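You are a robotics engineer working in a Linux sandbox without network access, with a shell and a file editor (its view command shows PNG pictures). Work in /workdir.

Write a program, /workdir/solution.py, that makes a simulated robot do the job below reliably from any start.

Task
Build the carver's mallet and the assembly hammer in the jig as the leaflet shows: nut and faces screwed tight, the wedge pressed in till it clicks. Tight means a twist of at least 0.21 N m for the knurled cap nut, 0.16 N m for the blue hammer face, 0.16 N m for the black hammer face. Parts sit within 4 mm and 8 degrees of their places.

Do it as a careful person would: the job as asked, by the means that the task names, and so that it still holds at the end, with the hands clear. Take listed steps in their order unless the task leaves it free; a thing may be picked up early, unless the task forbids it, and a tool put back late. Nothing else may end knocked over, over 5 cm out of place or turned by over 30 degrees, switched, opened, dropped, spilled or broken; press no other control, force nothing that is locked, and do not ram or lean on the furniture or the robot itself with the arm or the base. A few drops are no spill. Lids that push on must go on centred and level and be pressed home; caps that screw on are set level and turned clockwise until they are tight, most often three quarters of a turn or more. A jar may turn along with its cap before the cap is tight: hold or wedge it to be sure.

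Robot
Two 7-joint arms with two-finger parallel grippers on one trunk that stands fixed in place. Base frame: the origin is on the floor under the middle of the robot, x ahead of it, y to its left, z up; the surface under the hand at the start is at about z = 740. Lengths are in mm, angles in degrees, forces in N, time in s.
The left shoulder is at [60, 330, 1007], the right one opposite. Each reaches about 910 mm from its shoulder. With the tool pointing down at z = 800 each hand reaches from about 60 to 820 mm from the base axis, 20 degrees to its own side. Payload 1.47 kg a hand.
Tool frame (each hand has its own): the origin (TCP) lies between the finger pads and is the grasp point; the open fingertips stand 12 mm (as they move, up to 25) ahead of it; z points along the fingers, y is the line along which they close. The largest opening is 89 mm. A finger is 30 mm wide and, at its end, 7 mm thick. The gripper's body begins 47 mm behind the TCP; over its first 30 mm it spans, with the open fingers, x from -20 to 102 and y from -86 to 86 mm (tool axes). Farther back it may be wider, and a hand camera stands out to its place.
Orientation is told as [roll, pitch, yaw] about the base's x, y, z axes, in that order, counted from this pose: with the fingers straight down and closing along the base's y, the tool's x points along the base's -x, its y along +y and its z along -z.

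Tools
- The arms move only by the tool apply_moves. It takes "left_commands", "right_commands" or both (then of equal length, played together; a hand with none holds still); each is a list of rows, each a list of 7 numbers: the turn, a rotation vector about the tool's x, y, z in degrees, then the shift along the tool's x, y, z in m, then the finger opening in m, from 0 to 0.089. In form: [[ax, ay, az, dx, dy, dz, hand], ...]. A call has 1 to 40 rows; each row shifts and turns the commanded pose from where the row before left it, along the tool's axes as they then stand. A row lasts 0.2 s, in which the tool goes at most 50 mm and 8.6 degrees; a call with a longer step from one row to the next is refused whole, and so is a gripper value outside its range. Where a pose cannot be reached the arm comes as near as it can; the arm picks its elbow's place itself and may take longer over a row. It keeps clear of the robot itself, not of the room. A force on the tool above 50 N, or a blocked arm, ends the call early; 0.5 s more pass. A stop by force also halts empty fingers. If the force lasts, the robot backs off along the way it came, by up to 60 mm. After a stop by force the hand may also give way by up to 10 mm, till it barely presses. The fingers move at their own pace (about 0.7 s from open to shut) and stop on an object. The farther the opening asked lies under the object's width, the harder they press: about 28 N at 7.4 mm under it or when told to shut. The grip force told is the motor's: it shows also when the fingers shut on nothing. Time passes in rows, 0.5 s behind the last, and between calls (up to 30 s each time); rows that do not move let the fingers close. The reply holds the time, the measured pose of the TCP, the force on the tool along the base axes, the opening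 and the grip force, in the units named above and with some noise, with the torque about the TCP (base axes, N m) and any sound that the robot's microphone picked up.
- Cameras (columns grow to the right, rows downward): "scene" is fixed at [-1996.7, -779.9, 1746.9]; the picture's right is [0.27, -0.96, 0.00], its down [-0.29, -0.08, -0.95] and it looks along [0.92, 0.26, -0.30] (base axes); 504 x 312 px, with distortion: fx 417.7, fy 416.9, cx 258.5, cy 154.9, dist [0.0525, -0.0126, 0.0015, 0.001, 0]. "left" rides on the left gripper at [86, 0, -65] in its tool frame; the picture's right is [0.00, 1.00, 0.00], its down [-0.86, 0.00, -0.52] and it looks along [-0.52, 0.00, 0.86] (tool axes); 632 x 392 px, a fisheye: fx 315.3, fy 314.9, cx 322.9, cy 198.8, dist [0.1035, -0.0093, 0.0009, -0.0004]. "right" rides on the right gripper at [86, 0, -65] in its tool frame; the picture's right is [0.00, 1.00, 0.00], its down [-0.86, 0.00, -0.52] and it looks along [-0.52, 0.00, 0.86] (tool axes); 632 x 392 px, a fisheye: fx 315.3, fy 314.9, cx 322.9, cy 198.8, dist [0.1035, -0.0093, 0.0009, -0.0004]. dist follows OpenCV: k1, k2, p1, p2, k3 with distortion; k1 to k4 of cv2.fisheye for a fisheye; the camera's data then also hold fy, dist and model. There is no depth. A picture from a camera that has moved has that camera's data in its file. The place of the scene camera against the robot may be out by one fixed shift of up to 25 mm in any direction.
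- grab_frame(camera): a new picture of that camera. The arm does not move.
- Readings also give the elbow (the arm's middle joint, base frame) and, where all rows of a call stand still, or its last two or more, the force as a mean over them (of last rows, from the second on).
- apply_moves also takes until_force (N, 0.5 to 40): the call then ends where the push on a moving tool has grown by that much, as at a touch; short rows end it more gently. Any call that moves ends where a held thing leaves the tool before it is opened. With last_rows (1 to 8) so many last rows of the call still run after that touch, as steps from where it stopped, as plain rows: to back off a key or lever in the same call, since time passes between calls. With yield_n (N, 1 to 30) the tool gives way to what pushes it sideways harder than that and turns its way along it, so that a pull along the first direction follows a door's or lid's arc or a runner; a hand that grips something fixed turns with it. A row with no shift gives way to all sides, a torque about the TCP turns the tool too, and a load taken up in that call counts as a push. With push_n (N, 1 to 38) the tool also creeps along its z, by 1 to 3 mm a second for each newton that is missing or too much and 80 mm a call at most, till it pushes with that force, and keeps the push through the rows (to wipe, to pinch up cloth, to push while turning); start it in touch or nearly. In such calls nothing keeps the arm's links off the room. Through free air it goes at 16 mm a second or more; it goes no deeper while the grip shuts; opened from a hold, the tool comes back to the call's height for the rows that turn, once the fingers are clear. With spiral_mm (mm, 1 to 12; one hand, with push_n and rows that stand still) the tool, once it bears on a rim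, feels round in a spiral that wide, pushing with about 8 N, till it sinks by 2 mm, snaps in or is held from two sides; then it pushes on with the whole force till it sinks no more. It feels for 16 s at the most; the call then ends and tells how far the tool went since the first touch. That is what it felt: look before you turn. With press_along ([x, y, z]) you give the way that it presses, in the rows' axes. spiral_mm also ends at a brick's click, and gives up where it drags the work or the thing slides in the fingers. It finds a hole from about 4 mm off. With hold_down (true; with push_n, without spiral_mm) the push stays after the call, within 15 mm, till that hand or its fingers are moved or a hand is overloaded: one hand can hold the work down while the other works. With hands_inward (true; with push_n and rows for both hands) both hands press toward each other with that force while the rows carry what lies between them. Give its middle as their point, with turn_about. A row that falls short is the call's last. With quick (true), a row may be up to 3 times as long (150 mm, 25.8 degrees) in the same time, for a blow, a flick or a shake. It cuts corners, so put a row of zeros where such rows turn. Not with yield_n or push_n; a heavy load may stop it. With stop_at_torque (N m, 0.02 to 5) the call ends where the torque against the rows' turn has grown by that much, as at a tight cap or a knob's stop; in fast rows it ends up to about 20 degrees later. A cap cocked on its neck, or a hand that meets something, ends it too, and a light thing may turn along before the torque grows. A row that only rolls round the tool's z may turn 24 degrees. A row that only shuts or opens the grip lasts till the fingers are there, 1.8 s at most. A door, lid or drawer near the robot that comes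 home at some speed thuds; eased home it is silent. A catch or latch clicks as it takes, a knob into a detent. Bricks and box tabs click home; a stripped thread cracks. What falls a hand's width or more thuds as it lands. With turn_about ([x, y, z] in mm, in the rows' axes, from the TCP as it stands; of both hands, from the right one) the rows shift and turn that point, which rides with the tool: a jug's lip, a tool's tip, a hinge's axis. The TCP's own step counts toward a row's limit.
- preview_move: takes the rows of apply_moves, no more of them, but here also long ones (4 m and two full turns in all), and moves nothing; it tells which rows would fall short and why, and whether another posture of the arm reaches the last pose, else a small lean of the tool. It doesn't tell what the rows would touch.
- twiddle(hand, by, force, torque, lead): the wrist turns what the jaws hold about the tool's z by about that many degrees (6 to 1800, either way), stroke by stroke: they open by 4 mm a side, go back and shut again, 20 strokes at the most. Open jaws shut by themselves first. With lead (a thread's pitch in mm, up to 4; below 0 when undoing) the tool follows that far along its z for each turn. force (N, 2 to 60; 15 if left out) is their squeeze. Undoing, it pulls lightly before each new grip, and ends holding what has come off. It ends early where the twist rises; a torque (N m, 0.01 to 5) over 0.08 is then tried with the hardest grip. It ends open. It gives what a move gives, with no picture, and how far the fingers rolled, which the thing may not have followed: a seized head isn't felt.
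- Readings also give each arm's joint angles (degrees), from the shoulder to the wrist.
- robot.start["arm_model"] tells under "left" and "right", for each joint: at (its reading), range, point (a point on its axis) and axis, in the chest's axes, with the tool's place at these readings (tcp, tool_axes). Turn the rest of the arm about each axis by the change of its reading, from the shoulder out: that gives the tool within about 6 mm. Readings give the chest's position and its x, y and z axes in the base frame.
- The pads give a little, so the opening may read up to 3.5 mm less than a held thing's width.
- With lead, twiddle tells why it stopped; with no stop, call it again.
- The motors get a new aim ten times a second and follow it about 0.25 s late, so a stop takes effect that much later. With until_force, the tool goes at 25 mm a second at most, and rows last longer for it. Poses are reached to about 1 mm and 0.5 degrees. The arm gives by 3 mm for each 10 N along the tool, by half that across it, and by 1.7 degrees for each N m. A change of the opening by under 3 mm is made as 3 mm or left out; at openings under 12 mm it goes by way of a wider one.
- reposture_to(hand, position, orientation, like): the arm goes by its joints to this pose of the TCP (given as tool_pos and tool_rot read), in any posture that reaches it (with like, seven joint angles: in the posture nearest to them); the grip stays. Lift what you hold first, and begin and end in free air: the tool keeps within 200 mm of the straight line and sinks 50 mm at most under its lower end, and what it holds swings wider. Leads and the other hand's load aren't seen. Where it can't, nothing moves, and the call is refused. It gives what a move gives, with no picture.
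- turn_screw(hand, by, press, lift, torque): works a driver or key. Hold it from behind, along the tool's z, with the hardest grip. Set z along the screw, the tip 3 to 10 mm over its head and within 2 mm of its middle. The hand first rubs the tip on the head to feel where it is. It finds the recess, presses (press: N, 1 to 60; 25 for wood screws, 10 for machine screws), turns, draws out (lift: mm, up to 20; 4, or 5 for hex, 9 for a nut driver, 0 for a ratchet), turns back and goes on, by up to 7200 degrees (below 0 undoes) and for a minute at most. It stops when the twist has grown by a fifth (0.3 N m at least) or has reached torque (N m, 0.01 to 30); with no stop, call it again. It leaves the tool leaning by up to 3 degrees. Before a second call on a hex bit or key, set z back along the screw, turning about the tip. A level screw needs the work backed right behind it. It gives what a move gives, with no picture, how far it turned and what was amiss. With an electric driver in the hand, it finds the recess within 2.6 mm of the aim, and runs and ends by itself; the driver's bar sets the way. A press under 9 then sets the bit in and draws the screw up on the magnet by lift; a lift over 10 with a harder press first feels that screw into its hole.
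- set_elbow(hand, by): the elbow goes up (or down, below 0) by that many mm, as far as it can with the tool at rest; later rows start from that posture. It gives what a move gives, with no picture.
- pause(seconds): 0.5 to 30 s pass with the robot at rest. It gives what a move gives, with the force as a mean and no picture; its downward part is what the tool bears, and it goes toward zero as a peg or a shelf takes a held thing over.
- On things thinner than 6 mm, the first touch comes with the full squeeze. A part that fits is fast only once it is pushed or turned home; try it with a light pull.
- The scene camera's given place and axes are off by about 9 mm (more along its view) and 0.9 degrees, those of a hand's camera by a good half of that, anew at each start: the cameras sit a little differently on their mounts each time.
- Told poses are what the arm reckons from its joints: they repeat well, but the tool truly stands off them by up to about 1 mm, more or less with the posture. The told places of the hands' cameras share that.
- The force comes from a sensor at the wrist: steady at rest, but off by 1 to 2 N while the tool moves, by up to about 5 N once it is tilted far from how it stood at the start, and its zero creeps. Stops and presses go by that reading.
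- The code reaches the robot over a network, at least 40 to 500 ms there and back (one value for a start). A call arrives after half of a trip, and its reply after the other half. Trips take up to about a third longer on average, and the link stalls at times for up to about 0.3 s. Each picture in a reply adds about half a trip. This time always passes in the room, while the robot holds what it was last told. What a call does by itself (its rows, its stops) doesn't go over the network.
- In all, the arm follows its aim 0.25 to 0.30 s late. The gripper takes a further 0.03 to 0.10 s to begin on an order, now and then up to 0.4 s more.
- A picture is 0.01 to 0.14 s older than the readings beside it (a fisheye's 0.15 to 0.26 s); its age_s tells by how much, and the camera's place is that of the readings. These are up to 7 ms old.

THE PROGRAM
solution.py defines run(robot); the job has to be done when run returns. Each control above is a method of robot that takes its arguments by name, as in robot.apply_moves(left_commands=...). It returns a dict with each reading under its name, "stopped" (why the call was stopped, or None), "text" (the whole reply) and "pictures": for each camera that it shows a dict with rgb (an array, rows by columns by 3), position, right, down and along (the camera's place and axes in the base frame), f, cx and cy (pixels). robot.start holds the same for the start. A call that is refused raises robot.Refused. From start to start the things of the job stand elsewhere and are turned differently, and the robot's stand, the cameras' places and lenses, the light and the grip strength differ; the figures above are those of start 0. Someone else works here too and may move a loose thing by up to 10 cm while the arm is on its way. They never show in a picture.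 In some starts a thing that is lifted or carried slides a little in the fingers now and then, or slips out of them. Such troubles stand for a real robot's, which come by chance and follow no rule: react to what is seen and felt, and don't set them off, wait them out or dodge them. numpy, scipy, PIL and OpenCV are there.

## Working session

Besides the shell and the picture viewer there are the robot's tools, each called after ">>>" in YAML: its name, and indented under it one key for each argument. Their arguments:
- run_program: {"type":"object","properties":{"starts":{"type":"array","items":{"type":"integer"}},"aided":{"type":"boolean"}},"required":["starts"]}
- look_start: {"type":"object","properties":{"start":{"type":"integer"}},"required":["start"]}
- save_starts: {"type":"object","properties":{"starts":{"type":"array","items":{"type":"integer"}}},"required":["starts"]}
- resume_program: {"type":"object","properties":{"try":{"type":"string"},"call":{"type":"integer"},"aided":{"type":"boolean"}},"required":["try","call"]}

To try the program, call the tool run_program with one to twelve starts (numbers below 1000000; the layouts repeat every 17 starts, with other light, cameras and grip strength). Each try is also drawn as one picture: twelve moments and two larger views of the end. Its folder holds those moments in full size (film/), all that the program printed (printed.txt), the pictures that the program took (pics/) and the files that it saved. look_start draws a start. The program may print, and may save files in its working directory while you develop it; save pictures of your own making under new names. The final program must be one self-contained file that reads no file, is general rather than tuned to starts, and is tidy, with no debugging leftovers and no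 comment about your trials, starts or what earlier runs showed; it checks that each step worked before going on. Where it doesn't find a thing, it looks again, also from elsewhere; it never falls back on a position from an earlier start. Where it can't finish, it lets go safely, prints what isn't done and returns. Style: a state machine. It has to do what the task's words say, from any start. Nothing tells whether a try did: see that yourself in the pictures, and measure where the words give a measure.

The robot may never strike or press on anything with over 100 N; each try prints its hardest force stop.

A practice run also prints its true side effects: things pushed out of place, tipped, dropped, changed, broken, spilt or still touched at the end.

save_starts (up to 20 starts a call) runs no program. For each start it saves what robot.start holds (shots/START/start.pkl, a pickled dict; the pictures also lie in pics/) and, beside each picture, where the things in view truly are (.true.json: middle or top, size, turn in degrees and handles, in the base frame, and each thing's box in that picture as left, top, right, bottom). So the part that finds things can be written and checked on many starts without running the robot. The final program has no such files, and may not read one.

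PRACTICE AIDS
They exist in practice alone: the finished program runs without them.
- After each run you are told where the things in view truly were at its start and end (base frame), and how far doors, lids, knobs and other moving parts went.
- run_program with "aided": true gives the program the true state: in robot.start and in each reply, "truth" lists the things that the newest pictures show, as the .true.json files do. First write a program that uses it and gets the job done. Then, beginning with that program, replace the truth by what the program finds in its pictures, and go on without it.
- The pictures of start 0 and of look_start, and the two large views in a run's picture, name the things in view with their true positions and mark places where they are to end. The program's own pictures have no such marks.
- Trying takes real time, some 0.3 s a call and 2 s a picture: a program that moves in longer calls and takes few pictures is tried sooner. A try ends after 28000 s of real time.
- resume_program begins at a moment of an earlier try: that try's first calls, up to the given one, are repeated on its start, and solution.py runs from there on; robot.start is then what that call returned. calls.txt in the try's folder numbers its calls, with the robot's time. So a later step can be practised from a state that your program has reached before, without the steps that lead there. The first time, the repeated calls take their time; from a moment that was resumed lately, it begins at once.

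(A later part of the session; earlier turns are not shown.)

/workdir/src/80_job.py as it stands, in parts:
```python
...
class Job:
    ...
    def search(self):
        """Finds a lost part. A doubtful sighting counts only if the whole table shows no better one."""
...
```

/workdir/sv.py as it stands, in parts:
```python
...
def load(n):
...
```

```bash
cd /workdir; cat src/60_things.py; cat dev.py; cat mk.py
```

```text
# -------------------------------------------------------- things of the job

@dataclass(eq=False)
class Grip:
    """A way to hold a part: the tool's pose in the part's frame, and the point of the pads that bears."""
    pose: np.ndarray
    width: float
    point: np.ndarray
    cost: float


def waist(height, yaw=0.0, pitch=0.0, roll=0.0):
    """A frame on a part's axis: fingers come down its z and close along its y."""
    return shift(z=height) @ turn(Z, yaw) @ turn(Y, pitch) @ turn(X, roll)


def pinch(width, frame, depth, lean, cost):
    """Pads on a waist, with the tool leaning so far and the fingertips reaching that deep below it."""
    inset = depth / (abs(np.sin(np.radians(lean))) + np.cos(np.radians(lean)))
    point = np.array([-np.sign(lean) * max(15 - inset, 0), 0, fingertip(width) - inset])
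    return Grip(frame @ aimed(0, lean) @ shift(*-point), width, point, cost)


def all_round(depth, *waists):
    """Grips from every side on each (width, frame, cost)."""
    return [pinch(width, frame @ turn(Y, pitch), depth, lean, cost + abs(lean) / 40)
            for width, frame, cost in waists for pitch in (0, 90, 180, 270) for lean in (0, -20, -35, 25, 45, 53, 60)]


def way_up(tool):
    """The most upward direction in which open fingers leave a part alone."""
    return unit(Z - tool[:3, 1] * tool[2, 1])


@dataclass(eq=False)
class Seat:
    """A part's place on another thing and the length of its way in; a thread's turns and the twist when tight."""
    base: "Thing"
    pose: np.ndarray
    travel: float
    turns: int = 0
    twist: float = 0.0
    clicks: bool = False


@dataclass(eq=False)
class Thing:
    """Something on the table.

    tint: its brightness, redness and blueness against the mat, then how far each may stray.
    folds: in how many turns about its z it looks the same. reversible: it does so upside down, too.
    lies: its pose over the point of the table where it lies.
    level: the height of its outline as seen from above.
    band: points on its axis within the blue band. hole: the radii of an oval round the hole in its underside.
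    grips, spare_grips, holds: the ways to carry it to its seat, to move it on the table, and to keep it still.
    pose: where it is, if that is known. turned: how far it has been screwed on.
    """
    name: str
    shape: Shape
    tint: tuple
    folds: int
    lies: np.ndarray
    level: float
    seat: Seat = None
    grips: list = None
    spare_grips: list = None
    holds: list = None
    reversible: bool = False
    band: np.ndarray = None
    hole: tuple = None
    pose: np.ndarray = None
    turned: float = 0.0

    def middle(self, pose):
        return self.shape.middle(pose)

    def folds_from_above(self, pose):
        return self.folds if abs(pose[2, 2]) > 0.9 else 1

    def alike(self, pose):
        return [pose @ turn(Z, 360 * k / self.folds) for k in range(self.folds)]

    def right_side_up(self, pose):
        """Of a reversible thing's two poses that come to the same, the more upright one."""
        if self.reversible and pose[2, 2] < 0:
            return pose @ shift(*2 * self.middle(UPRIGHT)) @ turn(Y, 180)
        return pose

    def ways_to_lie(self):
        """Its poses on a table: as it is laid out, and on each other side that looks different."""
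        ways = {}
        for side in (UPRIGHT, turn(X, 180), turn(Y, 90), turn(Y, -90), turn(X, 90), turn(X, -90)):
            pose = side @ self.lies
            pose = self.shape.lowered(moved(pose, -self.middle(pose)), 0)
            x, _, z = np.round(pose[2, :3])
            if self.middle(pose)[2] < 35:
                ways.setdefault((abs(x) * (self.folds != ROUND), abs(z) if self.reversible else z), pose)
        return list(ways.values())

    def turned_like(self, pose, model):
        """Of the poses that come to the same as the first, the one nearest to the model."""
        between = inverse(pose) @ model
        angle = heading((between[0, 0] + between[1, 1], between[1, 0] - between[0, 1]))
        return pose @ turn(Z, angle if self.folds == ROUND else round(angle * self.folds / 360) * 360 / self.folds)

    def refit(self, views, pose, reaches):
        """Fits the thing where it lies."""
        doubt = (5, 5, 0, 0, 0, 0 if self.folds_from_above(pose) == ROUND else 10)
        return fit(views, self.shape, pose, doubt, reaches, frame=shift(*self.middle(pose)))

    def right_way_round(self, views, pose):
        """How well marks that the outline does not show bear out the pose: a blue band, a dark hole."""
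        def tint_at(points, rise=0.0):
            points = carry(pose, [points]) + rise * Z
            return np.mean([view.tints(view.pixels(points)) for view in views], axis=(0, 1, 2))

        if self.band is not None and tint_at(self.band, HEAD_AXIS)[2] < tint_at(self.band * (1, -1, 1), HEAD_AXIS)[2]:
            return 0.0
        if not self.hole or abs(pose[2, 2]) < 0.4:
            return 1.0
        top = 2 * self.middle(UPRIGHT) * (pose[2, 2] > 0)
        dark = tint_at(top + oval(*self.hole, 2, 12)[0])[0] - tint_at(top + oval(2.5, 2.5, 2, 12)[0])[0] > 0.5
        return (1.2 if dark else 0.85) if self.reversible or pose[2, 2] < 0 else 0.8 if dark else 1.0


ROUND = 24
UPRIGHT = np.eye(4)
METAL = None
MAT = (0.0, 0.0, 0.0, 0.70, 0.07, 0.08)
PAPER = (0.85, 0.20, 0.15, 0.40, 0.12, 0.15)
WOOD = (0.40, 0.43, -0.25, 0.30, 0.12, 0.15)
BLACK = (-0.55, 0.24, 0.15, 0.35, 0.10, 0.10)
BLUE = (0.0, -0.22, 0.66, 0.35, 0.18, 0.22)
BROWN = (-0.30, 0.47, -0.02, 0.30, 0.14, 0.13)
CREAM = (0.60, 0.31, -0.08, 0.30, 0.10, 0.12)
ORANGE = (0.14, 0.61, -0.42, 0.33, 0.13, 0.21)
RED = (-0.12, 0.95, -0.05, 0.35, 0.30, 0.18)
YELLOW = (0.40, 0.38, -0.58, 0.30, 0.10, 0.20)

# Name, height, radius at the top and at the bottom, tint.
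RINGS = (("brass cone", 14, 21.5, 15.0, METAL), ("brown ring", 12, 23.4, 22.5, BROWN),
         ("cream ring", 18, 24.8, 23.4, CREAM), ("red ring", 10, 25.6, 24.8, RED),
         ("yellow ring", 18, 27.0, 25.6, YELLOW), ("black ring", 10, 27.8, 27.0, BLACK),
         ("orange ring", 16, 28.9, 27.7, ORANGE), ("brass disc", 8, 25.3, 25.3, METAL))
# How far the tool leans when it threads a part on, and how unwelcome that is: at 45 degrees the spindle
# passes between the gripper and its camera.
LEANS = ((45, 0.0), (38, 1.5), (55, 3.0), (25, 9.0), (0, 9.0))


def lying(height, middle):
    return shift(-middle, 0, height) @ turn(Y, 90)


def make_parts(jig):
    """The parts in the order of the leaflet."""
    def handle_grips(width, height, yaw=0):
        ways = (90, 35, 0.0), (90, 25, 0.5), (90, 45, 2.0), (90, 15, 2.0), (90, 0, 3.0), (-90, 0, 4.0)
        return [pinch(width, waist(height, yaw, pitch), depth, lean, cost + extra)
                for pitch, lean, cost in ways for depth, extra in ((13, 0.0), (9, 2.0))]

    def handle_waists(*sizes):
        return all_round(9, *[(width, waist(height, yaw), cost) for width, height, yaw, cost in sizes])

    mallet = Thing("mallet handle", mallet_handle_shape(), ORANGE, ROUND, lying(30, MALLET_END / 2), 32,
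                   Seat(jig, shift(*MALLET_SOCKET, PLATE_TOP), SOCKET_TOP - PLATE_TOP), handle_grips(27, 94),
                   handle_waists((27, 90, 0, 0.0), (31.5, 55, 0, 3.0), (18, 138, 0, 5.0), (18, 175, 0, 9.0)),
                   [pinch(28, waist(78, pitch=90), 13, lean, lean / 30) for lean in (0, 15, 30)])
    hammer = Thing("hammer handle", hammer_handle_shape(), BROWN, 2, lying(27, HAMMER_END / 2), 32,
                   Seat(jig, shift(*HAMMER_SOCKET, PLATE_TOP), SOCKET_TOP - PLATE_TOP),
                   handle_grips(26.5, 115) + handle_grips(19.5, 115, 90),
                   handle_waists((27, 105, 0, 0.0), (20, 105, 90, 2.0), (31, 65, 0, 3.0), (22, 65, 90, 5.0),
                                 (24.5, 150, 0, 3.0), (18.6, 150, 90, 5.0), (24, 200, 0, 9.0), (17.2, 200, 90, 9.0)))
    parts, level = [mallet, hammer], MALLET_SHOULDER
    for name, height, top, bottom, tint in RINGS:
        bore = 10.4 if name == "brass disc" else 9.6
        shape = ring_shape(height, (top, top), (bottom, bottom), (bore, bore))
        hold = height / 2 if top == bottom else height - 2
        parts.append(Thing(name, shape, tint, ROUND, UPRIGHT, height, Seat(mallet, shift(z=level), MALLET_END - level),
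                           [pinch(2 * top, waist(hold), hold - 1.5, lean, cost) for lean, cost in LEANS],
                           all_round(height / 2 - 1.5, (2 * top, waist(height / 2), 0.0)), reversible=top == bottom))
        level += height
    nut = Thing("cap nut", nut_shape(), METAL, ROUND, UPRIGHT, 12,
                Seat(mallet, shift(z=level), MALLET_END - level, turns=6, twist=0.21),
                [pinch(31.6, waist(8), 5, lean, cost) for lean, cost in ((0, 0.0), (25, 1.0), (45, 2.0))],
                all_round(5, (31.6, waist(7), 0.0)), hole=(8, 8))
    collar = Thing("collar", ring_shape(12, (13.6, 18.9), (11.7, 16.7), (9.1, 12.5), 2.8), METAL, 2, UPRIGHT, 12,
                   Seat(hammer, shift(z=HAMMER_SHOULDER), HAMMER_END - HAMMER_SHOULDER),
                   [pinch(width, waist(10, yaw), 8.5, lean, cost + extra)
                    for width, yaw, extra in ((27.2, 90, 0.0), (37.8, 0, 1.0)) for lean, cost in LEANS],
                   all_round(4.5, (27.2, waist(6, 90), 0.0), (37.8, waist(6), 1.0)))
    head = Thing("hammer head", head_shape(), CREAM, 1, UPRIGHT, 32,
                 Seat(hammer, shift(z=HAMMER_SHOULDER + 12), HAMMER_END - HAMMER_SHOULDER - 12),
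                 [pinch(50.5, waist(HEAD_AXIS, yaw), 16, lean, lean / 30) for yaw in (90, -90) for lean in (0, 25, 45)],
                 all_round(12, *[(44 if roll == 90 else 50.5, waist(HEAD_AXIS, yaw, roll=roll), abs(roll) / 40)
                                 for yaw in (90, -90) for roll in (0, 40, -40, 90)]),
                 [pinch(50.5, waist(HEAD_AXIS, yaw), 16, lean, abs(lean) / 15)
                  for yaw in (90, -90) for lean in (0, -25, -45, 25, 45)],
                 reversible=True, band=np.array([(0, y, HEAD_AXIS) for y in (-34.5, -36, -37.5, -39)]), hole=(11.5, 18))
    ways = (31, 90, 45, 0.0), (29, 90, 55, 1.0), (34.5, 90, 30, 1.5), (34.5, -90, 0, 3.0)
    wedge = Thing("wedge", wedge_shape(), RED, 2, lying(7, 16.5), 10,
                  Seat(hammer, shift(z=HAMMER_END - BLADE), BLADE, clicks=True),
                  [pinch(31.8, waist(height, pitch=pitch), 5.5, lean, cost) for height, pitch, lean, cost in ways],
                  all_round(5.5, (31.8, waist(26), 0.0), (13.8, waist(26, 90), 1.0),
                            (33, waist(16.5, roll=90), 2.0), (33, waist(16.5, roll=-90), 2.0)))
    parts += [nut, collar, head, wedge]
    for name, tint, end in (("black face", BLACK, 1), ("blue face", BLUE, -1)):
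        seat = Seat(head, shift(0, end * HEAD_END, HEAD_AXIS) @ turn(X, -90 * end), STUD_END - HEAD_END,
                    turns=4, twist=0.16)
        grips = [pinch(45.8, waist(13), 10, lean, cost) for lean, cost in ((0, 0.0), (25, 8.0), (45, 12.0))]
        parts.append(Thing(name, face_shape(), tint, ROUND, UPRIGHT, 18, seat, grips,
                           all_round(9, (45.8, waist(12), 0.0)), hole=(8, 8)))
    return parts




# ---- development harness
import pickle, base64, time, traceback, zlib
np.set_printoptions(precision=2, suppress=True, linewidth=200)
LOGF = None; CALLS = [0]; VIEWS = []; STATES = {}; JOB = []
def note(*a):
    if LOGF and a[0] != 'judged': print('   #', *[round(float(x), 3) if isinstance(x, (float, np.floating)) else x for x in a], file=LOGF, flush=True)
def all_things(b): return (b.jig, b.leaflet, b.block, *b.parts)
def flat(r): return r and {**vars(r), 'grip': vars(r.grip), 'helper': flat(r.helper)}
def unflat(d): return d and Reach(**{**{k: v for k, v in d.items() if k != 'tipped'}, 'grip': Grip(**d['grip']), 'helper': unflat(d['helper'])})
def snap(job):
    b = job.bench
    return dict(poses={t.name: t.pose for t in all_things(b)}, done=[p.name for p in b.done], rests=[p for s, p in b.rests], bare=b.bare.astype(np.float16), table=b.table, mat=b.mat, sounds=list(job.link.sounds), ways=[a.way_out for a in job.arms],
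                arms=[(a.camera.correction, a.offset, a.asked, a.load and a.load.name, a.load_pose) for a in job.arms],
                errand=job.errand and (job.errand.part.name, job.errand.arm.hand, None, flat(job.errand.fetch), flat(job.errand.bring), job.errand.to_seat))
def restore(job, s):
    b = job.bench; by = {t.name: t for t in all_things(b)}
    for k, p in s['poses'].items(): by[k].pose = p
    b.done = [by[k] for k in s['done']]; b.rests = [(rest_shape(), p) for p in s['rests']]; b.bare = s['bare'].astype(float); b.table = s['table']; b.mat = s.get('mat')
    job.link.sounds = s.get('sounds', ['snap'])
    for a, w in zip(job.arms, s.get('ways', ())): a.way_out = w
    if len(b.bare): b.bare[:, 2] = b.table
    for a, (c, o, k, l, lp) in zip(job.arms, s['arms']): a.camera.correction, a.offset, a.asked, a.load, a.load_pose = c, o, k, by.get(l), lp
    if s.get('errand'):
        p, h, g, f, br, ts = s['errand']; job.errand = Errand(by[p], job.arms[HANDS.index(h)], unflat(f), unflat(br), ts)
class Spy:
    def __init__(s, robot): s.robot = robot; s.start = robot.start; s.Refused = robot.Refused; s.last = robot.start
    def __getattr__(s, name):
        def f(**k):
            CALLS[0] += 1
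            try: r = getattr(s.robot, name)(**k)
            except s.Refused as e: CALLS[0] -= 1; print(CALLS[0], name, 'REFUSED', e, np.round(k.get('like', 0)), file=LOGF, flush=True); raise
            h = k.get('hand') or k.get('camera') or next((x for x in HANDS if x + '_commands' in k), None) or s.__dict__.get('h', 'left'); s.h = h
            if name == 'grab_frame':
                a = JOB[0].arms[HANDS.index(h)]
                open('views.raw', 'ab').write(np.ascontiguousarray(r['pictures'][h]['rgb'], np.uint8).tobytes())
                VIEWS.append(dict(call=CALLS[0], hand=h, tool=a.pose, opening=a.opening, truth=r.get('truth'), state=snap(JOB[0]), tag=s.__dict__.get('tag')))
                print(CALLS[0], 'pic', h, 'view', len(VIEWS) - 1, file=LOGF, flush=True); return r
            known = tuple(x + ':' for x in r)
            extra = [l for l in r['text'].split('\n') if not l.startswith(('time', 'left_', 'right_', 'chest', 'left joints', 'right joints'))]
            if name == 'preview_move': print(CALLS[0], 'preview', r['text'][:400].replace('\n', ' '), file=LOGF, flush=True); return r
            if name == 'reposture_to' or len(k.get(h + '_commands', '')) > 3: extra.insert(0, 'q %s' % np.round(r[h + '_joint angles']).astype(int))
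            rows = k.get(h + '_commands')
            print(CALLS[0], r['time'], name[:5], h[0], len(rows) if rows else '', {a: b for a, b in k.items() if 'comm' not in a and a not in ('hand', 'position', 'orientation', 'like', 'seconds', 'turn_about', 'press_along')} or '',
                  r[h + '_tool_pos'], 'F', r[h + '_contact_force'], 'M', r[h + '_moment'], 'o', r[h + '_opening'], r[h + '_grasp_force'], ' '.join(extra)[:400], file=LOGF, flush=True)
            return r
        return f
def run(robot):
    global LOGF
    LOGF = open('log.txt', 'w'); spy = Spy(robot)
    if RESUME:
        start, state = pickle.loads(zlib.decompress(base64.b64decode(RESUME)))
        for p in start['pictures'].values(): p['rgb'] = np.zeros((392, 632, 3), np.uint8)
        spy.start = start
    first = {**spy.start, 'pictures': {h: {k: v for k, v in spy.start['pictures'][h].items() if k != 'rgb'} for h in HANDS}}
    job = Job(spy); JOB[:] = [job]
    def traced(name, f):
        def g():
            e = job.errand; spy.tag = (name, e and e.part.name)
            print('==', name, '' if name in ('choose', 'survey') or not e else '%s %s tilt %.0f' % (e.part.name, e.arm.hand, angle_between(e.fetch.grip.pose[:3, 2], -Z)), 'after call', CALLS[0], 'cpu %.0f' % time.process_time(), file=LOGF, flush=True)
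            STATES.setdefault(CALLS[0], {**snap(job), 'state': name})
            if name == 'choose':
                if STOP and STOP in [p.name for p in job.bench.done]: return None
            try: return f()
            except Setback as s: note('SETBACK', s); raise
        return g
    src = list(vars(Job))
    for name in src[src.index('survey'):]:
        if callable(getattr(job, name)) and not name.startswith('_') and getattr(Job, name).__code__.co_argcount == 1 and name not in ('check_hold',): setattr(job, name, traced(name, getattr(job, name)))
    if RESUME:
        restore(job, state); job.arms[0].link.reply = robot.start; job.survey = getattr(job, state.get('state', 'choose')); CALLS[0] = CALL0
    try: job.run()
    except Exception: traceback.print_exc(file=LOGF); print('EXC', traceback.format_exc()[-200:])
    finally: LOGF.flush(); pickle.dump((first, STATES, VIEWS), open('dump.pkl', 'wb'))
# mk.py [--stop part] [--resume rundir call] [--with extra.py]  -> dev build of solution.py
import sys,glob,pickle,base64,zlib
a=sys.argv[1:];stop=a[a.index('--stop')+1] if '--stop' in a else None;res=None;c0=0
if '--resume' in a:
    i=a.index('--resume');first,states,_=pickle.load(open(f'runs/{a[i+1]}/dump.pkl','rb'));c0=int(a[i+2])
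    first.pop('truth',None);res=base64.b64encode(zlib.compress(pickle.dumps((first,states[c0])))).decode()
s=''.join(open(f).read() for f in sorted(glob.glob('src/*.py')))+open('dev.py').read()+f'STOP={stop!r}\nCALL0={c0}\nRESUME={res!r}\n'
if '--with' in a:s+=open(a[a.index('--with')+1]).read()
compile(s,'solution.py','exec');open('solution.py','w').write(s)
```

```bash
cd /workdir; python3 - <<'E'
import pickle,numpy as np
np.set_printoptions(precision=2,suppress=True)
for s in (128,130,127,124):
    f,S,V=pickle.load(open(f'runs/031_start{s}/dump.pkl','rb'))
    print(s)
    k=0
    for v in V:
        if v['tag'] and v['tag'][1]=='black face' and v['tag'][0] in('steady','bring') and k<4:
            k+=1
            print(' ',v['call'],v['tag'],v['hand'],v['tool'][:3,3])
            for t in v['truth']:
                if any(n in t['name'] for n in('head','black hammer face','oval hammer')): print('     ',{a:b for a,b in t.items() if a not in('box','size','handles')})
            st=v['state']
    print('  believed head',st['poses']['hammer head'][:3,3],np.degrees(np.arctan2(*st['poses']['hammer head'][1::-1,0])),[a[1] for a in st['arms']])
E
grep -n "def lean" -A22 src/70_bench.py
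```

```text
128
  554 ('bring', 'black face') right [ 339.45 -100.53  822.65]
      {'name': 'brown head ring', 'centre': [570.0, 20.0, 890.0], 'yaw': -142.0, 'tilt': 0, 'foot_top_z': [884.0, 896.0]}
      {'name': 'cream head ring', 'centre': [570.0, 20.0, 905.0], 'yaw': 164.0, 'tilt': 0, 'foot_top_z': [896.0, 914.0]}
      {'name': 'red head ring', 'centre': [570.0, 20.0, 919.0], 'yaw': -142.0, 'tilt': 0, 'foot_top_z': [914.0, 924.0]}
      {'name': 'yellow head ring', 'centre': [570.0, 20.0, 933.0], 'yaw': -68.0, 'tilt': 0, 'foot_top_z': [924.0, 942.0]}
      {'name': 'black head ring', 'centre': [570.0, 21.0, 947.0], 'yaw': -40.0, 'tilt': 0, 'foot_top_z': [942.0, 952.0]}
      {'name': 'orange head ring', 'centre': [570.0, 21.0, 960.0], 'yaw': 71.0, 'tilt': 0, 'foot_top_z': [952.0, 968.0]}
      {'name': 'oval hammer handle', 'centre': [475.0, -119.0, 870.0], 'yaw': 92.0, 'tilt': 0, 'foot_top_z': [752.0, 989.0]}
      {'name': 'banded hammer head', 'centre': [475.0, -119.0, 966.0], 'yaw': -15.0, 'tilt': 90, 'foot_top_z': [944.0, 988.0]}
      {'name': 'black hammer face', 'centre': [338.0, -101.0, 807.0], 'yaw': -48.0, 'tilt': 180, 'foot_top_z': [795.0, 820.0]}
  579 ('bring', 'black face') left [474.95  -7.67 965.55]
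      {'name': 'brown head ring', 'centre': [570.0, 20.0, 890.0], 'yaw': -142.0, 'tilt': 0, 'foot_top_z': [884.0, 896.0]}
      {'name': 'cream head ring', 'centre': [570.0, 20.0, 905.0], 'yaw': 164.0, 'tilt': 0, 'foot_top_z': [896.0, 914.0]}
      {'name': 'red head ring', 'centre': [570.0, 20.0, 919.0], 'yaw': -142.0, 'tilt': 0, 'foot_top_z': [914.0, 924.0]}
      {'name': 'yellow head ring', 'centre': [570.0, 20.0, 933.0], 'yaw': -68.0, 'tilt': 0, 'foot_top_z': [924.0, 942.0]}
      {'name': 'black head ring', 'centre': [570.0, 21.0, 947.0], 'yaw': -40.0, 'tilt': 0, 'foot_top_z': [942.0, 952.0]}
      {'name': 'orange head ring', 'centre': [570.0, 21.0, 960.0], 'yaw': 71.0, 'tilt': 0, 'foot_top_z': [952.0, 968.0]}
      {'name': 'oval hammer handle', 'centre': [475.0, -119.0, 870.0], 'yaw': 92.0, 'tilt': 0, 'foot_top_z': [752.0, 989.0]}
      {'name': 'banded hammer head', 'centre': [475.0, -119.0, 966.0], 'yaw': -15.0, 'tilt': 90, 'foot_top_z': [944.0, 988.0]}
      {'name': 'black hammer face', 'centre': [477.0, -22.0, 963.0], 'yaw': 176.0, 'tilt': 90, 'foot_top_z': [938.0, 987.0]}
  590 ('steady', 'black face') right [ 473.85 -119.83 1027.15]
      {'name': 'brown head ring', 'centre': [570.0, 20.0, 890.0], 'yaw': -142.0, 'tilt': 0, 'foot_top_z': [884.0, 896.0]}
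      {'name': 'cream head ring', 'centre': [570.0, 20.0, 905.0], 'yaw': 164.0, 'tilt': 0, 'foot_top_z': [896.0, 914.0]}
      {'name': 'red head ring', 'centre': [570.0, 20.0, 919.0], 'yaw': -142.0, 'tilt': 0, 'foot_top_z': [914.0, 924.0]}
      {'name': 'yellow head ring', 'centre': [570.0, 20.0, 933.0], 'yaw': -68.0, 'tilt': 0, 'foot_top_z': [924.0, 942.0]}
      {'name': 'black head ring', 'centre': [570.0, 21.0, 947.0], 'yaw': -40.0, 'tilt': 0, 'foot_top_z': [942.0, 952.0]}
      {'name': 'orange head ring', 'centre': [570.0, 21.0, 960.0], 'yaw': 71.0, 'tilt': 0, 'foot_top_z': [952.0, 968.0]}
      {'name': 'oval hammer handle', 'centre': [475.0, -119.0, 870.0], 'yaw': 92.0, 'tilt': 0, 'foot_top_z': [752.0, 989.0]}
      {'name': 'banded hammer head', 'centre': [475.0, -119.0, 966.0], 'yaw': -15.0, 'tilt': 90, 'foot_top_z': [944.0, 988.0]}
      {'name': 'black hammer face', 'centre': [477.0, -22.0, 963.0], 'yaw': 176.0, 'tilt': 90, 'foot_top_z': [938.0, 987.0]}
  621 ('bring', 'black face') left [340.15 -99.67 822.05]
      {'name': 'brown head ring', 'centre': [570.0, 20.0, 890.0], 'yaw': -142.0, 'tilt': 0, 'foot_top_z': [884.0, 896.0]}
      {'name': 'cream head ring', 'centre': [570.0, 20.0, 905.0], 'yaw': 164.0, 'tilt': 0, 'foot_top_z': [896.0, 914.0]}
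      {'name': 'red head ring', 'centre': [570.0, 20.0, 919.0], 'yaw': -142.0, 'tilt': 0, 'foot_top_z': [914.0, 924.0]}
      {'name': 'yellow head ring', 'centre': [570.0, 20.0, 933.0], 'yaw': -69.0, 'tilt': 0, 'foot_top_z': [924.0, 942.0]}
      {'name': 'black head ring', 'centre': [570.0, 21.0, 947.0], 'yaw': -40.0, 'tilt': 0, 'foot_top_z': [942.0, 952.0]}
      {'name': 'orange head ring', 'centre': [570.0, 21.0, 960.0], 'yaw': 71.0, 'tilt': 0, 'foot_top_z': [952.0, 968.0]}
      {'name': 'oval hammer handle', 'centre': [475.0, -120.0, 870.0], 'yaw': 92.0, 'tilt': 0, 'foot_top_z': [752.0, 989.0]}
      {'name': 'banded hammer head', 'centre': [475.0, -120.0, 966.0], 'yaw': 7.0, 'tilt': 90, 'foot_top_z': [944.0, 988.0]}
      {'name': 'black hammer face', 'centre': [340.0, -98.0, 807.0], 'yaw': -50.0, 'tilt': 173, 'foot_top_z': [792.0, 823.0]}
  believed head [ 474.52 -120.21  943.86] -0.09499994186033087 [array([ 0.75,  0.27, -0.05]), array([-0.75, -0.27,  0.05])]
130
  466 ('bring', 'black face') right [ 339.43 -100.37  821.97]
      {'name': 'brown head ring', 'centre': [570.0, 21.0, 890.0], 'yaw': 47.0, 'tilt': 0, 'foot_top_z': [884.0, 896.0]}
      {'name': 'cream head ring', 'centre': [570.0, 21.0, 905.0], 'yaw': 126.0, 'tilt': 0, 'foot_top_z': [896.0, 914.0]}
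      {'name': 'red head ring', 'centre': [570.0, 20.0, 919.0], 'yaw': 21.0, 'tilt': 0, 'foot_top_z': [914.0, 924.0]}
      {'name': 'yellow head ring', 'centre': [570.0, 20.0, 933.0], 'yaw': -179.0, 'tilt': 0, 'foot_top_z': [924.0, 942.0]}
      {'name': 'black head ring', 'centre': [570.0, 20.0, 947.0], 'yaw': -111.0, 'tilt': 0, 'foot_top_z': [942.0, 952.0]}
      {'name': 'orange head ring', 'centre': [570.0, 20.0, 960.0], 'yaw': 131.0, 'tilt': 0, 'foot_top_z': [952.0, 968.0]}
      {'name': 'oval hammer handle', 'centre': [475.0, -120.0, 870.0], 'yaw': 92.0, 'tilt': 0, 'foot_top_z': [752.0, 989.0]}
      {'name': 'banded hammer head', 'centre': [475.0, -120.0, 966.0], 'yaw': 9.0, 'tilt': 90, 'foot_top_z': [944.0, 988.0]}
      {'name': 'black hammer face', 'centre': [339.0, -100.0, 807.0], 'yaw': -99.0, 'tilt': 180, 'foot_top_z': [795.0, 819.0]}
  494 ('bring', 'black face') left [474.47  -8.63 965.43]
      {'name': 'brown head ring', 'centre': [570.0, 21.0, 890.0], 'yaw': 47.0, 'tilt': 0, 'foot_top_z': [884.0, 896.0]}
      {'name': 'cream head ring', 'centre': [570.0, 21.0, 905.0], 'yaw': 126.0, 'tilt': 0, 'foot_top_z': [896.0, 914.0]}
      {'name': 'yellow head ring', 'centre': [570.0, 20.0, 933.0], 'yaw': -179.0, 'tilt': 0, 'foot_top_z': [924.0, 942.0]}
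      {'name': 'black head ring', 'centre': [570.0, 20.0, 947.0], 'yaw': -111.0, 'tilt': 0, 'foot_top_z': [942.0, 952.0]}
      {'name': 'orange head ring', 'centre': [570.0, 20.0, 960.0], 'yaw': 131.0, 'tilt': 0, 'foot_top_z': [952.0, 968.0]}
      {'name': 'oval hammer handle', 'centre': [475.0, -120.0, 870.0], 'yaw': 92.0, 'tilt': 0, 'foot_top_z': [752.0, 989.0]}
      {'name': 'banded hammer head', 'centre': [475.0, -120.0, 966.0], 'yaw': 9.0, 'tilt': 90, 'foot_top_z': [944.0, 988.0]}
      {'name': 'black hammer face', 'centre': [473.0, -24.0, 963.0], 'yaw': -180.0, 'tilt': 91, 'foot_top_z': [931.0, 996.0]}
  498 ('steady', 'black face') right [ 475.43 -119.47 1028.27]
      {'name': 'brown head ring', 'centre': [570.0, 21.0, 890.0], 'yaw': 47.0, 'tilt': 0, 'foot_top_z': [884.0, 896.0]}
      {'name': 'cream head ring', 'centre': [570.0, 21.0, 905.0], 'yaw': 126.0, 'tilt': 0, 'foot_top_z': [896.0, 914.0]}
      {'name': 'red head ring', 'centre': [570.0, 20.0, 919.0], 'yaw': 21.0, 'tilt': 0, 'foot_top_z': [914.0, 924.0]}
      {'name': 'yellow head ring', 'centre': [570.0, 20.0, 933.0], 'yaw': -179.0, 'tilt': 0, 'foot_top_z': [924.0, 942.0]}
      {'name': 'black head ring', 'centre': [570.0, 20.0, 947.0], 'yaw': -111.0, 'tilt': 0, 'foot_top_z': [942.0, 952.0]}
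      {'name': 'orange head ring', 'centre': [570.0, 20.0, 960.0], 'yaw': 131.0, 'tilt': 0, 'foot_top_z': [952.0, 968.0]}
      {'name': 'oval hammer handle', 'centre': [475.0, -120.0, 870.0], 'yaw': 92.0, 'tilt': 0, 'foot_top_z': [752.0, 989.0]}
      {'name': 'banded hammer head', 'centre': [475.0, -120.0, 966.0], 'yaw': 9.0, 'tilt': 90, 'foot_top_z': [944.0, 988.0]}
      {'name': 'black hammer face', 'centre': [473.0, -24.0, 963.0], 'yaw': -180.0, 'tilt': 91, 'foot_top_z': [931.0, 996.0]}
  believed head [ 474.49 -120.21  943.84] 0.0728333668092538 [array([ 0.03, -0.27, -0.73]), array([-0.03,  0.27,  0.73])]
127
  489 ('bring', 'black face') right [439.8  -20.07 822.31]
      {'name': 'brown head ring', 'centre': [670.0, -29.0, 890.0], 'yaw': -20.0, 'tilt': 0, 'foot_top_z': [884.0, 896.0]}
      {'name': 'cream head ring', 'centre': [670.0, -29.0, 905.0], 'yaw': 115.0, 'tilt': 0, 'foot_top_z': [896.0, 914.0]}
      {'name': 'red head ring', 'centre': [670.0, -30.0, 919.0], 'yaw': -90.0, 'tilt': 0, 'foot_top_z': [914.0, 924.0]}
      {'name': 'yellow head ring', 'centre': [670.0, -29.0, 933.0], 'yaw': -76.0, 'tilt': 0, 'foot_top_z': [924.0, 942.0]}
      {'name': 'black head ring', 'centre': [670.0, -29.0, 947.0], 'yaw': -142.0, 'tilt': 0, 'foot_top_z': [942.0, 952.0]}
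      {'name': 'orange head ring', 'centre': [670.0, -29.0, 960.0], 'yaw': -44.0, 'tilt': 0, 'foot_top_z': [952.0, 968.0]}
      {'name': 'oval hammer handle', 'centre': [575.0, -169.0, 870.0], 'yaw': -89.0, 'tilt': 0, 'foot_top_z': [752.0, 989.0]}
      {'name': 'banded hammer head', 'centre': [575.0, -170.0, 966.0], 'yaw': 173.0, 'tilt': 90, 'foot_top_z': [944.0, 988.0]}
      {'name': 'black hammer face', 'centre': [439.0, -21.0, 808.0], 'yaw': -57.0, 'tilt': 180, 'foot_top_z': [795.0, 820.0]}
  510 ('bring', 'black face') left [573.5  -58.43 966.09]
      {'name': 'brown head ring', 'centre': [670.0, -29.0, 890.0], 'yaw': -20.0, 'tilt': 0, 'foot_top_z': [884.0, 896.0]}
      {'name': 'cream head ring', 'centre': [670.0, -29.0, 905.0], 'yaw': 115.0, 'tilt': 0, 'foot_top_z': [896.0, 914.0]}
      {'name': 'red head ring', 'centre': [670.0, -30.0, 919.0], 'yaw': -90.0, 'tilt': 0, 'foot_top_z': [914.0, 924.0]}
      {'name': 'yellow head ring', 'centre': [670.0, -29.0, 933.0], 'yaw': -76.0, 'tilt': 0, 'foot_top_z': [924.0, 942.0]}
      {'name': 'black head ring', 'centre': [670.0, -29.0, 947.0], 'yaw': -142.0, 'tilt': 0, 'foot_top_z': [942.0, 952.0]}
      {'name': 'orange head ring', 'centre': [670.0, -29.0, 960.0], 'yaw': -44.0, 'tilt': 0, 'foot_top_z': [952.0, 968.0]}
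      {'name': 'oval hammer handle', 'centre': [575.0, -169.0, 870.0], 'yaw': -89.0, 'tilt': 0, 'foot_top_z': [752.0, 989.0]}
      {'name': 'banded hammer head', 'centre': [575.0, -170.0, 966.0], 'yaw': 173.0, 'tilt': 90, 'foot_top_z': [944.0, 988.0]}
      {'name': 'black hammer face', 'centre': [574.0, -74.0, 965.0], 'yaw': -180.0, 'tilt': 90, 'foot_top_z': [934.0, 996.0]}
  517 ('steady', 'black face') right [ 575.1  -169.57 1027.31]
      {'name': 'brown head ring', 'centre': [670.0, -29.0, 890.0], 'yaw': -20.0, 'tilt': 0, 'foot_top_z': [884.0, 896.0]}
      {'name': 'cream head ring', 'centre': [670.0, -29.0, 905.0], 'yaw': 115.0, 'tilt': 0, 'foot_top_z': [896.0, 914.0]}
      {'name': 'red head ring', 'centre': [670.0, -30.0, 919.0], 'yaw': -90.0, 'tilt': 0, 'foot_top_z': [914.0, 924.0]}
      {'name': 'yellow head ring', 'centre': [670.0, -29.0, 933.0], 'yaw': -76.0, 'tilt': 0, 'foot_top_z': [924.0, 942.0]}
      {'name': 'black head ring', 'centre': [670.0, -29.0, 947.0], 'yaw': -142.0, 'tilt': 0, 'foot_top_z': [942.0, 952.0]}
      {'name': 'orange head ring', 'centre': [670.0, -29.0, 960.0], 'yaw': -44.0, 'tilt': 0, 'foot_top_z': [952.0, 968.0]}
      {'name': 'oval hammer handle', 'centre': [575.0, -169.0, 870.0], 'yaw': -89.0, 'tilt': 0, 'foot_top_z': [752.0, 989.0]}
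      {'name': 'banded hammer head', 'centre': [575.0, -170.0, 966.0], 'yaw': 173.0, 'tilt': 90, 'foot_top_z': [944.0, 988.0]}
      {'name': 'black hammer face', 'centre': [574.0, -74.0, 965.0], 'yaw': -180.0, 'tilt': 90, 'foot_top_z': [934.0, 996.0]}
  believed head [ 574.68 -169.75  944.23] 0.03398385552801719 [array([ 0.1 , -0.37, -0.19]), array([-0.1 ,  0.37,  0.19])]
124
  821 ('bring', 'black face') right [399.7  -59.49 822.74]
      {'name': 'brown head ring', 'centre': [620.0, 20.0, 890.0], 'yaw': 160.0, 'tilt': 0, 'foot_top_z': [884.0, 896.0]}
      {'name': 'cream head ring', 'centre': [620.0, 20.0, 905.0], 'yaw': -86.0, 'tilt': 0, 'foot_top_z': [896.0, 914.0]}
      {'name': 'red head ring', 'centre': [620.0, 21.0, 919.0], 'yaw': -141.0, 'tilt': 0, 'foot_top_z': [914.0, 924.0]}
      {'name': 'yellow head ring', 'centre': [620.0, 20.0, 933.0], 'yaw': -165.0, 'tilt': 0, 'foot_top_z': [924.0, 942.0]}
      {'name': 'black head ring', 'centre': [620.0, 21.0, 947.0], 'yaw': -75.0, 'tilt': 0, 'foot_top_z': [942.0, 952.0]}
      {'name': 'orange head ring', 'centre': [620.0, 20.0, 960.0], 'yaw': -84.0, 'tilt': 0, 'foot_top_z': [952.0, 968.0]}
      {'name': 'oval hammer handle', 'centre': [525.0, -120.0, 870.0], 'yaw': -88.0, 'tilt': 0, 'foot_top_z': [752.0, 989.0]}
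      {'name': 'banded hammer head', 'centre': [525.0, -120.0, 966.0], 'yaw': 27.0, 'tilt': 90, 'foot_top_z': [944.0, 988.0]}
      {'name': 'black hammer face', 'centre': [399.0, -60.0, 809.0], 'yaw': -48.0, 'tilt': 179, 'foot_top_z': [796.0, 821.0]}
  881 ('bring', 'black face') left [523.7   -7.41 966.36]
      {'name': 'brown head ring', 'centre': [620.0, 20.0, 890.0], 'yaw': 160.0, 'tilt': 0, 'foot_top_z': [884.0, 896.0]}
      {'name': 'cream head ring', 'centre': [620.0, 20.0, 905.0], 'yaw': -86.0, 'tilt': 0, 'foot_top_z': [896.0, 914.0]}
      {'name': 'red head ring', 'centre': [620.0, 21.0, 919.0], 'yaw': -141.0, 'tilt': 0, 'foot_top_z': [914.0, 924.0]}
      {'name': 'yellow head ring', 'centre': [620.0, 20.0, 933.0], 'yaw': -165.0, 'tilt': 0, 'foot_top_z': [924.0, 942.0]}
      {'name': 'black head ring', 'centre': [620.0, 21.0, 947.0], 'yaw': -75.0, 'tilt': 0, 'foot_top_z': [942.0, 952.0]}
      {'name': 'orange head ring', 'centre': [620.0, 20.0, 960.0], 'yaw': -84.0, 'tilt': 0, 'foot_top_z': [952.0, 968.0]}
      {'name': 'oval hammer handle', 'centre': [525.0, -120.0, 870.0], 'yaw': -88.0, 'tilt': 0, 'foot_top_z': [752.0, 989.0]}
      {'name': 'banded hammer head', 'centre': [525.0, -120.0, 966.0], 'yaw': 27.0, 'tilt': 90, 'foot_top_z': [944.0, 988.0]}
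      {'name': 'black hammer face', 'centre': [523.0, -22.0, 966.0], 'yaw': 180.0, 'tilt': 90, 'foot_top_z': [935.0, 996.0]}
  888 ('steady', 'black face') right [ 525.2  -120.09 1028.14]
      {'name': 'brown head ring', 'centre': [620.0, 20.0, 890.0], 'yaw': 160.0, 'tilt': 0, 'foot_top_z': [884.0, 896.0]}
      {'name': 'cream head ring', 'centre': [620.0, 20.0, 905.0], 'yaw': -86.0, 'tilt': 0, 'foot_top_z': [896.0, 914.0]}
      {'name': 'red head ring', 'centre': [620.0, 21.0, 919.0], 'yaw': -141.0, 'tilt': 0, 'foot_top_z': [914.0, 924.0]}
      {'name': 'yellow head ring', 'centre': [620.0, 20.0, 933.0], 'yaw': -165.0, 'tilt': 0, 'foot_top_z': [924.0, 942.0]}
      {'name': 'black head ring', 'centre': [620.0, 21.0, 947.0], 'yaw': -75.0, 'tilt': 0, 'foot_top_z': [942.0, 952.0]}
      {'name': 'orange head ring', 'centre': [620.0, 20.0, 960.0], 'yaw': -84.0, 'tilt': 0, 'foot_top_z': [952.0, 968.0]}
      {'name': 'oval hammer handle', 'centre': [525.0, -120.0, 870.0], 'yaw': -88.0, 'tilt': 0, 'foot_top_z': [752.0, 989.0]}
      {'name': 'banded hammer head', 'centre': [525.0, -120.0, 966.0], 'yaw': 27.0, 'tilt': 90, 'foot_top_z': [944.0, 988.0]}
      {'name': 'black hammer face', 'centre': [523.0, -22.0, 966.0], 'yaw': 180.0, 'tilt': 90, 'foot_top_z': [935.0, 996.0]}
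  believed head [ 524.87 -119.43  944.45] 0.13474264746057618 [array([ 0.5 , -0.09,  0.14]), array([-0.5 ,  0.09, -0.14])]
142:    def lean(self, view):
143-        """How the hammer is seen to lean in its socket, as it does under one face alone."""
144-        hammer = self.head.seat.base
145-        cluster = Cluster([(part.shape, part.pose) for part in self.done[self.done.index(self.head):]])
146-        seeds = [hammer.pose @ turn((x, y, 0)) @ inverse(hammer.pose)
147-                 for x in (0, -1.5, 1.5, -3, 3) for y in (0, -2, 2)]
148-        lean, support = max((fit([view], cluster, seed, (0.3, 0.3, 0.3, 1, 1, 2), (10, 6, 4, 3, 2), frame=hammer.pose)
149-                             for seed in seeds), key=lambda result: result[1])
150-        note("lean", carry(lean, place(self.head.pose)) - place(self.head.pose), rotvec(lean), support)
151-        if support < 0.45:
152-            raise Setback("the hammer's head is not made out")
153-        return lean
154-
155-    def reach_on_table(self, arm, grip, poses, room):
156-        """The easiest way to get at a part in one of these poses."""
157-        found = []
158-        for pose in poses:
159-            tool = pose @ grip.pose
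160-            if abs(tool[2, 1]) > 0.75 or tool[2, 2] > -0.15:
161-                continue
162-            hover = moved(tool, self.HOVER * way_up(tool))
163-            for spare, cost in ((22, 0.0), (10, 1.5)):
164-                route = arm.route([hover, blend(hover, tool, 0.6), tool], grip.width + spare, room)
```

```bash
cd /workdir; cat > t28.py <<'E'
import pickle,numpy as np,glob,re,sys
np.set_printoptions(precision=1,suppress=True)
rows=[]
for d in sorted(sum([glob.glob(f'runs/{r}_start*') for r in sys.argv[1:]],[])):
    try:f,S,V=pickle.load(open(d+'/dump.pkl','rb'))
    except Exception as e: continue
    L=open(d+'/log.txt').read()
    for v in V:
        if v['tag'] and v['tag'][0]=='bring' and v['tag'][1] in('black face','blue face') and v['state']['errand'][5]:
            st=v['state'];a=st['arms'][v['hand']=='right'];P=v['tool']@a[4];c=P[:3,3]+12*P[:3,2]
            T={t['name']:t for t in v['truth']};n=v['tag'][1].replace(' ',' hammer ')
            if n not in T: continue
            m=re.search(r'\n%d pic.*\n.*in hand (\[.*?\]) (\[.*?\])'%v['call'],L)
            sl=np.array(m[1][1:-1].split(),float)
            ltg=re.search(r'left to go (\[.*?\])',L[m.end():])
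            B=st['errand'][4]['pose']
            l=np.array(ltg[1][1:-1].split(),float) if ltg else np.zeros(3)
            e=np.array(T[n]['centre'])-c
            rows.append((v['tag'][1],v['hand'],d[5:],e,v['tool'][:3,:3]@sl,a[1],st['poses']['hammer head'][2,3]-944,B[:3,:2]@l[:2],l[2]))
    del V
for r in sorted(rows,key=lambda r:r[:2]): print(*r[:3],'err',r[3],'slide',r[4],'off',r[5],'%.1f'%r[6],'went',r[7],r[8])
for k in {r[:2] for r in rows}:
    E=np.array([r[3] for r in rows if r[:2]==k]);D=np.array([r[3]-r[4] for r in rows if r[:2]==k]);print(k,len(E),E.mean(0),E.std(0),D.mean(0),D.std(0))
E
python3 t28.py 027 031
```

```text
black face left 027_start77 err [ 0.7 -1.  -0.1] slide [ 0.2  0.1 -0.1] off [-0.6 -0.2  0.3] 0.2 went [ 0.3 -0.   0.3] 2.27
black face left 027_start78 err [-0.  -1.3 -1.1] slide [-0.1 -0.1 -0.1] off [-0.1 -0.4 -0.5] -0.2 went [0.7 0.  0.9] 1.97
black face left 027_start79 err [ 0.2 -4.4 -1.2] slide [-0.1 -3.  -1.1] off [ 0.1 -0.3 -0.1] 0.1 went [-0.5 -0.   0.8] 4.45
black face left 027_start80 err [-0.5 -1.  -0.8] slide [-0.2 -0.3 -0.5] off [0.1 0.4 0.4] -0.1 went [1.2 0.  1.4] 1.25
black face left 027_start81 err [ 0.6 -2.1 -0.5] slide [ 0.4 -0.5 -0.2] off [ 0.  -0.2 -0.2] 0.0 went [1.  0.  0.4] 2.33
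black face left 027_start82 err [-0.2 -1.1 -1.7] slide [ 0.1  0.1 -0.3] off [-0.3 -0.3 -1. ] 1.0 went [1.4 0.  0.5] 3.33
black face left 027_start83 err [ 0.9 -6.3 -2.6] slide [ 0.5 -5.1 -1.5] off [ 0.   0.1 -0.3] 0.4 went [-0.1  0.   0.8] 2.81
black face left 027_start85 err [ 0.6 -0.6 -0.4] slide [ 0.2 -0.2 -0.4] off [0.1 0.4 0.5] -0.5 went [0.7 0.  1.2] 2.01
black face left 027_start86 err [-0.4 -0.2 -0.4] slide [-0.1  0.2 -0.2] off [ 0.   0.1 -0.1] -0.2 went [ 0.6 -0.   1. ] 3.64
black face left 027_start87 err [-0.4 -1.9 -1.4] slide [ 0.1 -0.1 -0. ] off [ 0.1 -0.2  0.4] 0.7 went [1.6 0.  1.1] 2.23
black face left 027_start88 err [ 0.3 -0.4 -0.4] slide [ 0.2  0.3 -0. ] off [0.1 0.  0. ] -0.3 went [1.4 0.  0.6] 3.24
black face left 031_start122 err [ 1.2  0.1 -1. ] slide [ 0.6 -0.3 -0.1] off [ 0.2 -0.1 -0. ] 0.0 went [1.3 0.  0.6] 1.41
black face left 031_start123 err [ 1.1 -1.5 -1.4] slide [ 0.  -0.2 -0.2] off [ 0.5 -0.4  0.4] -0.0 went [0.9 0.  1.1] 2.84
black face left 031_start124 err [-0.9  0.1  0.1] slide [-0.5  1.1  0.3] off [ 0.5 -0.1  0.1] 0.5 went [1.5 0.  0.3] 0.87
black face left 031_start125 err [ 0.3 -0.6 -0.5] slide [ 0.8 -0.3 -0.5] off [ 0.  -0.5  0.1] -0.4 went [1.4 0.  0.8] 4.29
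black face left 031_start126 err [ 0.1 -1.4 -0.6] slide [ 0.8 -0.8 -0.7] off [-0.4 -0.6  0.5] 0.3 went [0.4 0.  0.6] 3.63
black face left 031_start127 err [ 0.4 -1.1 -1.1] slide [ 0.2 -0.2 -0.5] off [ 0.1 -0.4 -0.2] 0.2 went [0.9 0.  0.5] 4.78
black face left 031_start128 err [ 2.1  0.1 -2.8] slide [-0.1 -1.  -1.3] off [ 0.7  0.3 -0. ] -0.1 went [ 0.6 -0.  -0.2] 8.46
black face left 031_start128 err [ 2.2  1.7 -2.1] slide [-0.4  0.1 -0.6] off [ 0.7  0.3 -0. ] -0.1 went [ 1.6 -0.  -0.3] 4.1
black face left 031_start128 err [ 2.8  1.8 -2.9] slide [-0.3  0.1 -0.7] off [ 0.7  0.3 -0. ] -0.1 went [ 0.9 -0.  -0.1] 7.48
black face left 031_start128 err [ 2.2  1.3 -2.9] slide [-0.3 -0.  -0.6] off [ 0.7  0.3 -0. ] -0.1 went [ 1.2 -0.   0.4] 5.85
black face left 031_start128 err [ 2.6  1.3 -2.2] slide [-0.4  0.3 -0.4] off [ 0.7  0.3 -0. ] -0.1 went [ 1.  -0.   0.5] 5.4
black face left 031_start128 err [ 2.7  1.9 -2.6] slide [-0.3  0.  -0.4] off [ 0.7  0.3 -0. ] -0.1 went [ 1.8 -0.   0.4] 5.84
black face left 031_start129 err [ 0.7 -1.3 -1.1] slide [ 0.3 -0.2 -1. ] off [ 0.3 -0.  -0.3] 0.1 went [0.6 0.  0.6] 4.02
black face left 031_start130 err [-1.5 -0.4 -2.1] slide [-0.5  1.1  0.9] off [ 0.  -0.3 -0.7] -0.2 went [1.8 0.  1.1] 6.65
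black face left 031_start131 err [-0.3 -2.  -1. ] slide [-0.2 -0.  -0.2] off [ 0.1 -0.4  0.2] 0.3 went [0.6 0.  1.2] 4.22
black face left 031_start132 err [ 0.4 -1.8 -0.3] slide [ 0.4  0.3 -0.5] off [ 0.1 -0.2 -0.2] -0.0 went [1.4 0.  0.1] 2.34
black face left 031_start133 err [ 1.1 -0.9 -2.7] slide [ 0.3 -0.5 -1.5] off [ 0.7 -0.5  0.1] 0.6 went [0.7 0.  0.8] 2.56
black face right 031_start128 err [-1.6  0.2  0.3] slide [-0.2  1.2 -0.4] off [-0.7 -0.3  0. ] -0.1 went [-0.3  0.   0.4] 0.08
blue face right 027_start77 err [ 0.   0.1 -0.7] slide [-0.   0.1 -0. ] off [ 0.6  0.2 -0.3] 0.2 went [ 1.2 -0.   0.5] 2.26
blue face right 027_start78 err [-0.9  1.4  0.5] slide [-0.7  0.6 -0.7] off [0.1 0.4 0.5] -0.2 went [1.7 0.  0.2] 3.66
blue face right 027_start79 err [-1.   1.6  0.1] slide [-0.3  0.1 -0.1] off [-0.1  0.3  0.1] 0.1 went [1.6 0.  0.7] 1.6
blue face right 027_start80 err [-1.1  0.7 -0.3] slide [-0.4  0.7 -0.5] off [-0.1 -0.4 -0.4] -0.1 went [1.4 0.  0.6] 1.93
blue face right 027_start81 err [-0.3  0.6 -0.5] slide [-0.4  0.5 -0.4] off [-0.   0.2  0.2] 0.0 went [1.6 0.  0.5] 2.97
blue face right 027_start82 err [0.2 1.9 0.5] slide [-0.5  0.5 -0.5] off [0.3 0.3 1. ] 1.0 went [ 0.2  0.  -0.9] 3.59
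blue face right 027_start83 err [1.  2.7 0.1] slide [0.7 1.8 0.4] off [-0.  -0.1  0.3] 0.4 went [ 1.3  0.  -0.1] 3.84
blue face right 027_start85 err [-0.5  0.7  0.1] slide [-0.1 -0.1 -0.2] off [-0.1 -0.4 -0.5] -0.5 went [1.8 0.  0.8] 1.71
blue face right 027_start86 err [-0.7  0.2 -0.3] slide [-0.   0.  -0.1] off [-0.  -0.1  0.1] -0.2 went [0.8 0.  0.5] 2.48
blue face right 027_start87 err [-0.3  0.3 -0.8] slide [-0.4  0.1 -0.2] off [-0.1  0.2 -0.4] 0.7 went [1.7 0.  0.2] 3.33
blue face right 027_start88 err [ 0.4 -0.8  0.1] slide [ 0.4 -1.6  0.1] off [-0.1 -0.  -0. ] -0.3 went [1.3 0.  0.3] -0.55
blue face right 031_start122 err [-1.   1.3 -0.7] slide [ 0.1 -0.2  0.1] off [-0.2  0.1  0. ] 0.0 went [2.1 0.  0.3] 1.35
blue face right 031_start123 err [-1.3  0.8 -0.7] slide [-0.3 -0.   0.2] off [-0.5  0.4 -0.4] -0.0 went [2.7 0.  1.1] 1.02
blue face right 031_start124 err [-0.2  0.4 -0.7] slide [-0.1  0.3  0.1] off [-0.5  0.1 -0.1] 0.5 went [1.2 0.  0.4] 2.65
blue face right 031_start125 err [-0.8  1.4  0.5] slide [-0.1  0.   0. ] off [-0.   0.5 -0.1] -0.4 went [1.5 0.  0.2] 2.89
blue face right 031_start126 err [-0.8  1.8 -0.5] slide [-0.3  0.9 -1.1] off [ 0.4  0.6 -0.5] 0.3 went [ 1.5  0.  -0.4] 3.13
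blue face right 031_start127 err [-1.4  1.1 -1. ] slide [-0.4 -0.2  0.2] off [-0.1  0.4  0.2] 0.2 went [1.9 0.  1.1] 2.07
blue face right 031_start128 err [-0.9  2.6  0.1] slide [0.1 0.2 0.5] off [-0.7 -0.3  0. ] -0.1 went [ 2.  -0.   0.7] 2.44
blue face right 031_start129 err [-1.   0.5 -0.3] slide [-0.   0.2  0.1] off [-0.3  0.   0.3] 0.1 went [2.6 0.  0.5] 1.45
blue face right 031_start130 err [0.2 1.1 0.6] slide [-0.  -0.2  0. ] off [-0.   0.3  0.7] -0.2 went [2.1 0.  0.2] 1.9
blue face right 031_start131 err [-1.2  1.2 -0.9] slide [-0.5  0.3 -0.1] off [-0.1  0.4 -0.2] 0.3 went [1.9 0.  0.8] 1.97
blue face right 031_start132 err [-1.3  0.4 -0.4] slide [-0.2  0.1 -0.1] off [-0.1  0.2  0.2] -0.0 went [2.  0.  0.9] 0.84
blue face right 031_start133 err [-0.3  2.7 -0.5] slide [-0.  -0.   0.1] off [-0.7  0.5 -0.1] 0.6 went [ 1.2 -0.  -0.3] 2.39
('black face', 'left') 28 [ 0.7 -0.8 -1.3] [1.1 1.7 0.9] [ 0.6 -0.5 -0.9] [1.2 1.1 0.8]
('blue face', 'right') 23 [-0.6  1.1 -0.2] [0.6 0.9 0.5] [-0.4  0.9 -0.1] [0.5 0.7 0.6]
('black face', 'right') 1 [-1.6  0.2  0.3] [0. 0. 0.] [-1.5 -1.   0.7] [0. 0. 0.]
```

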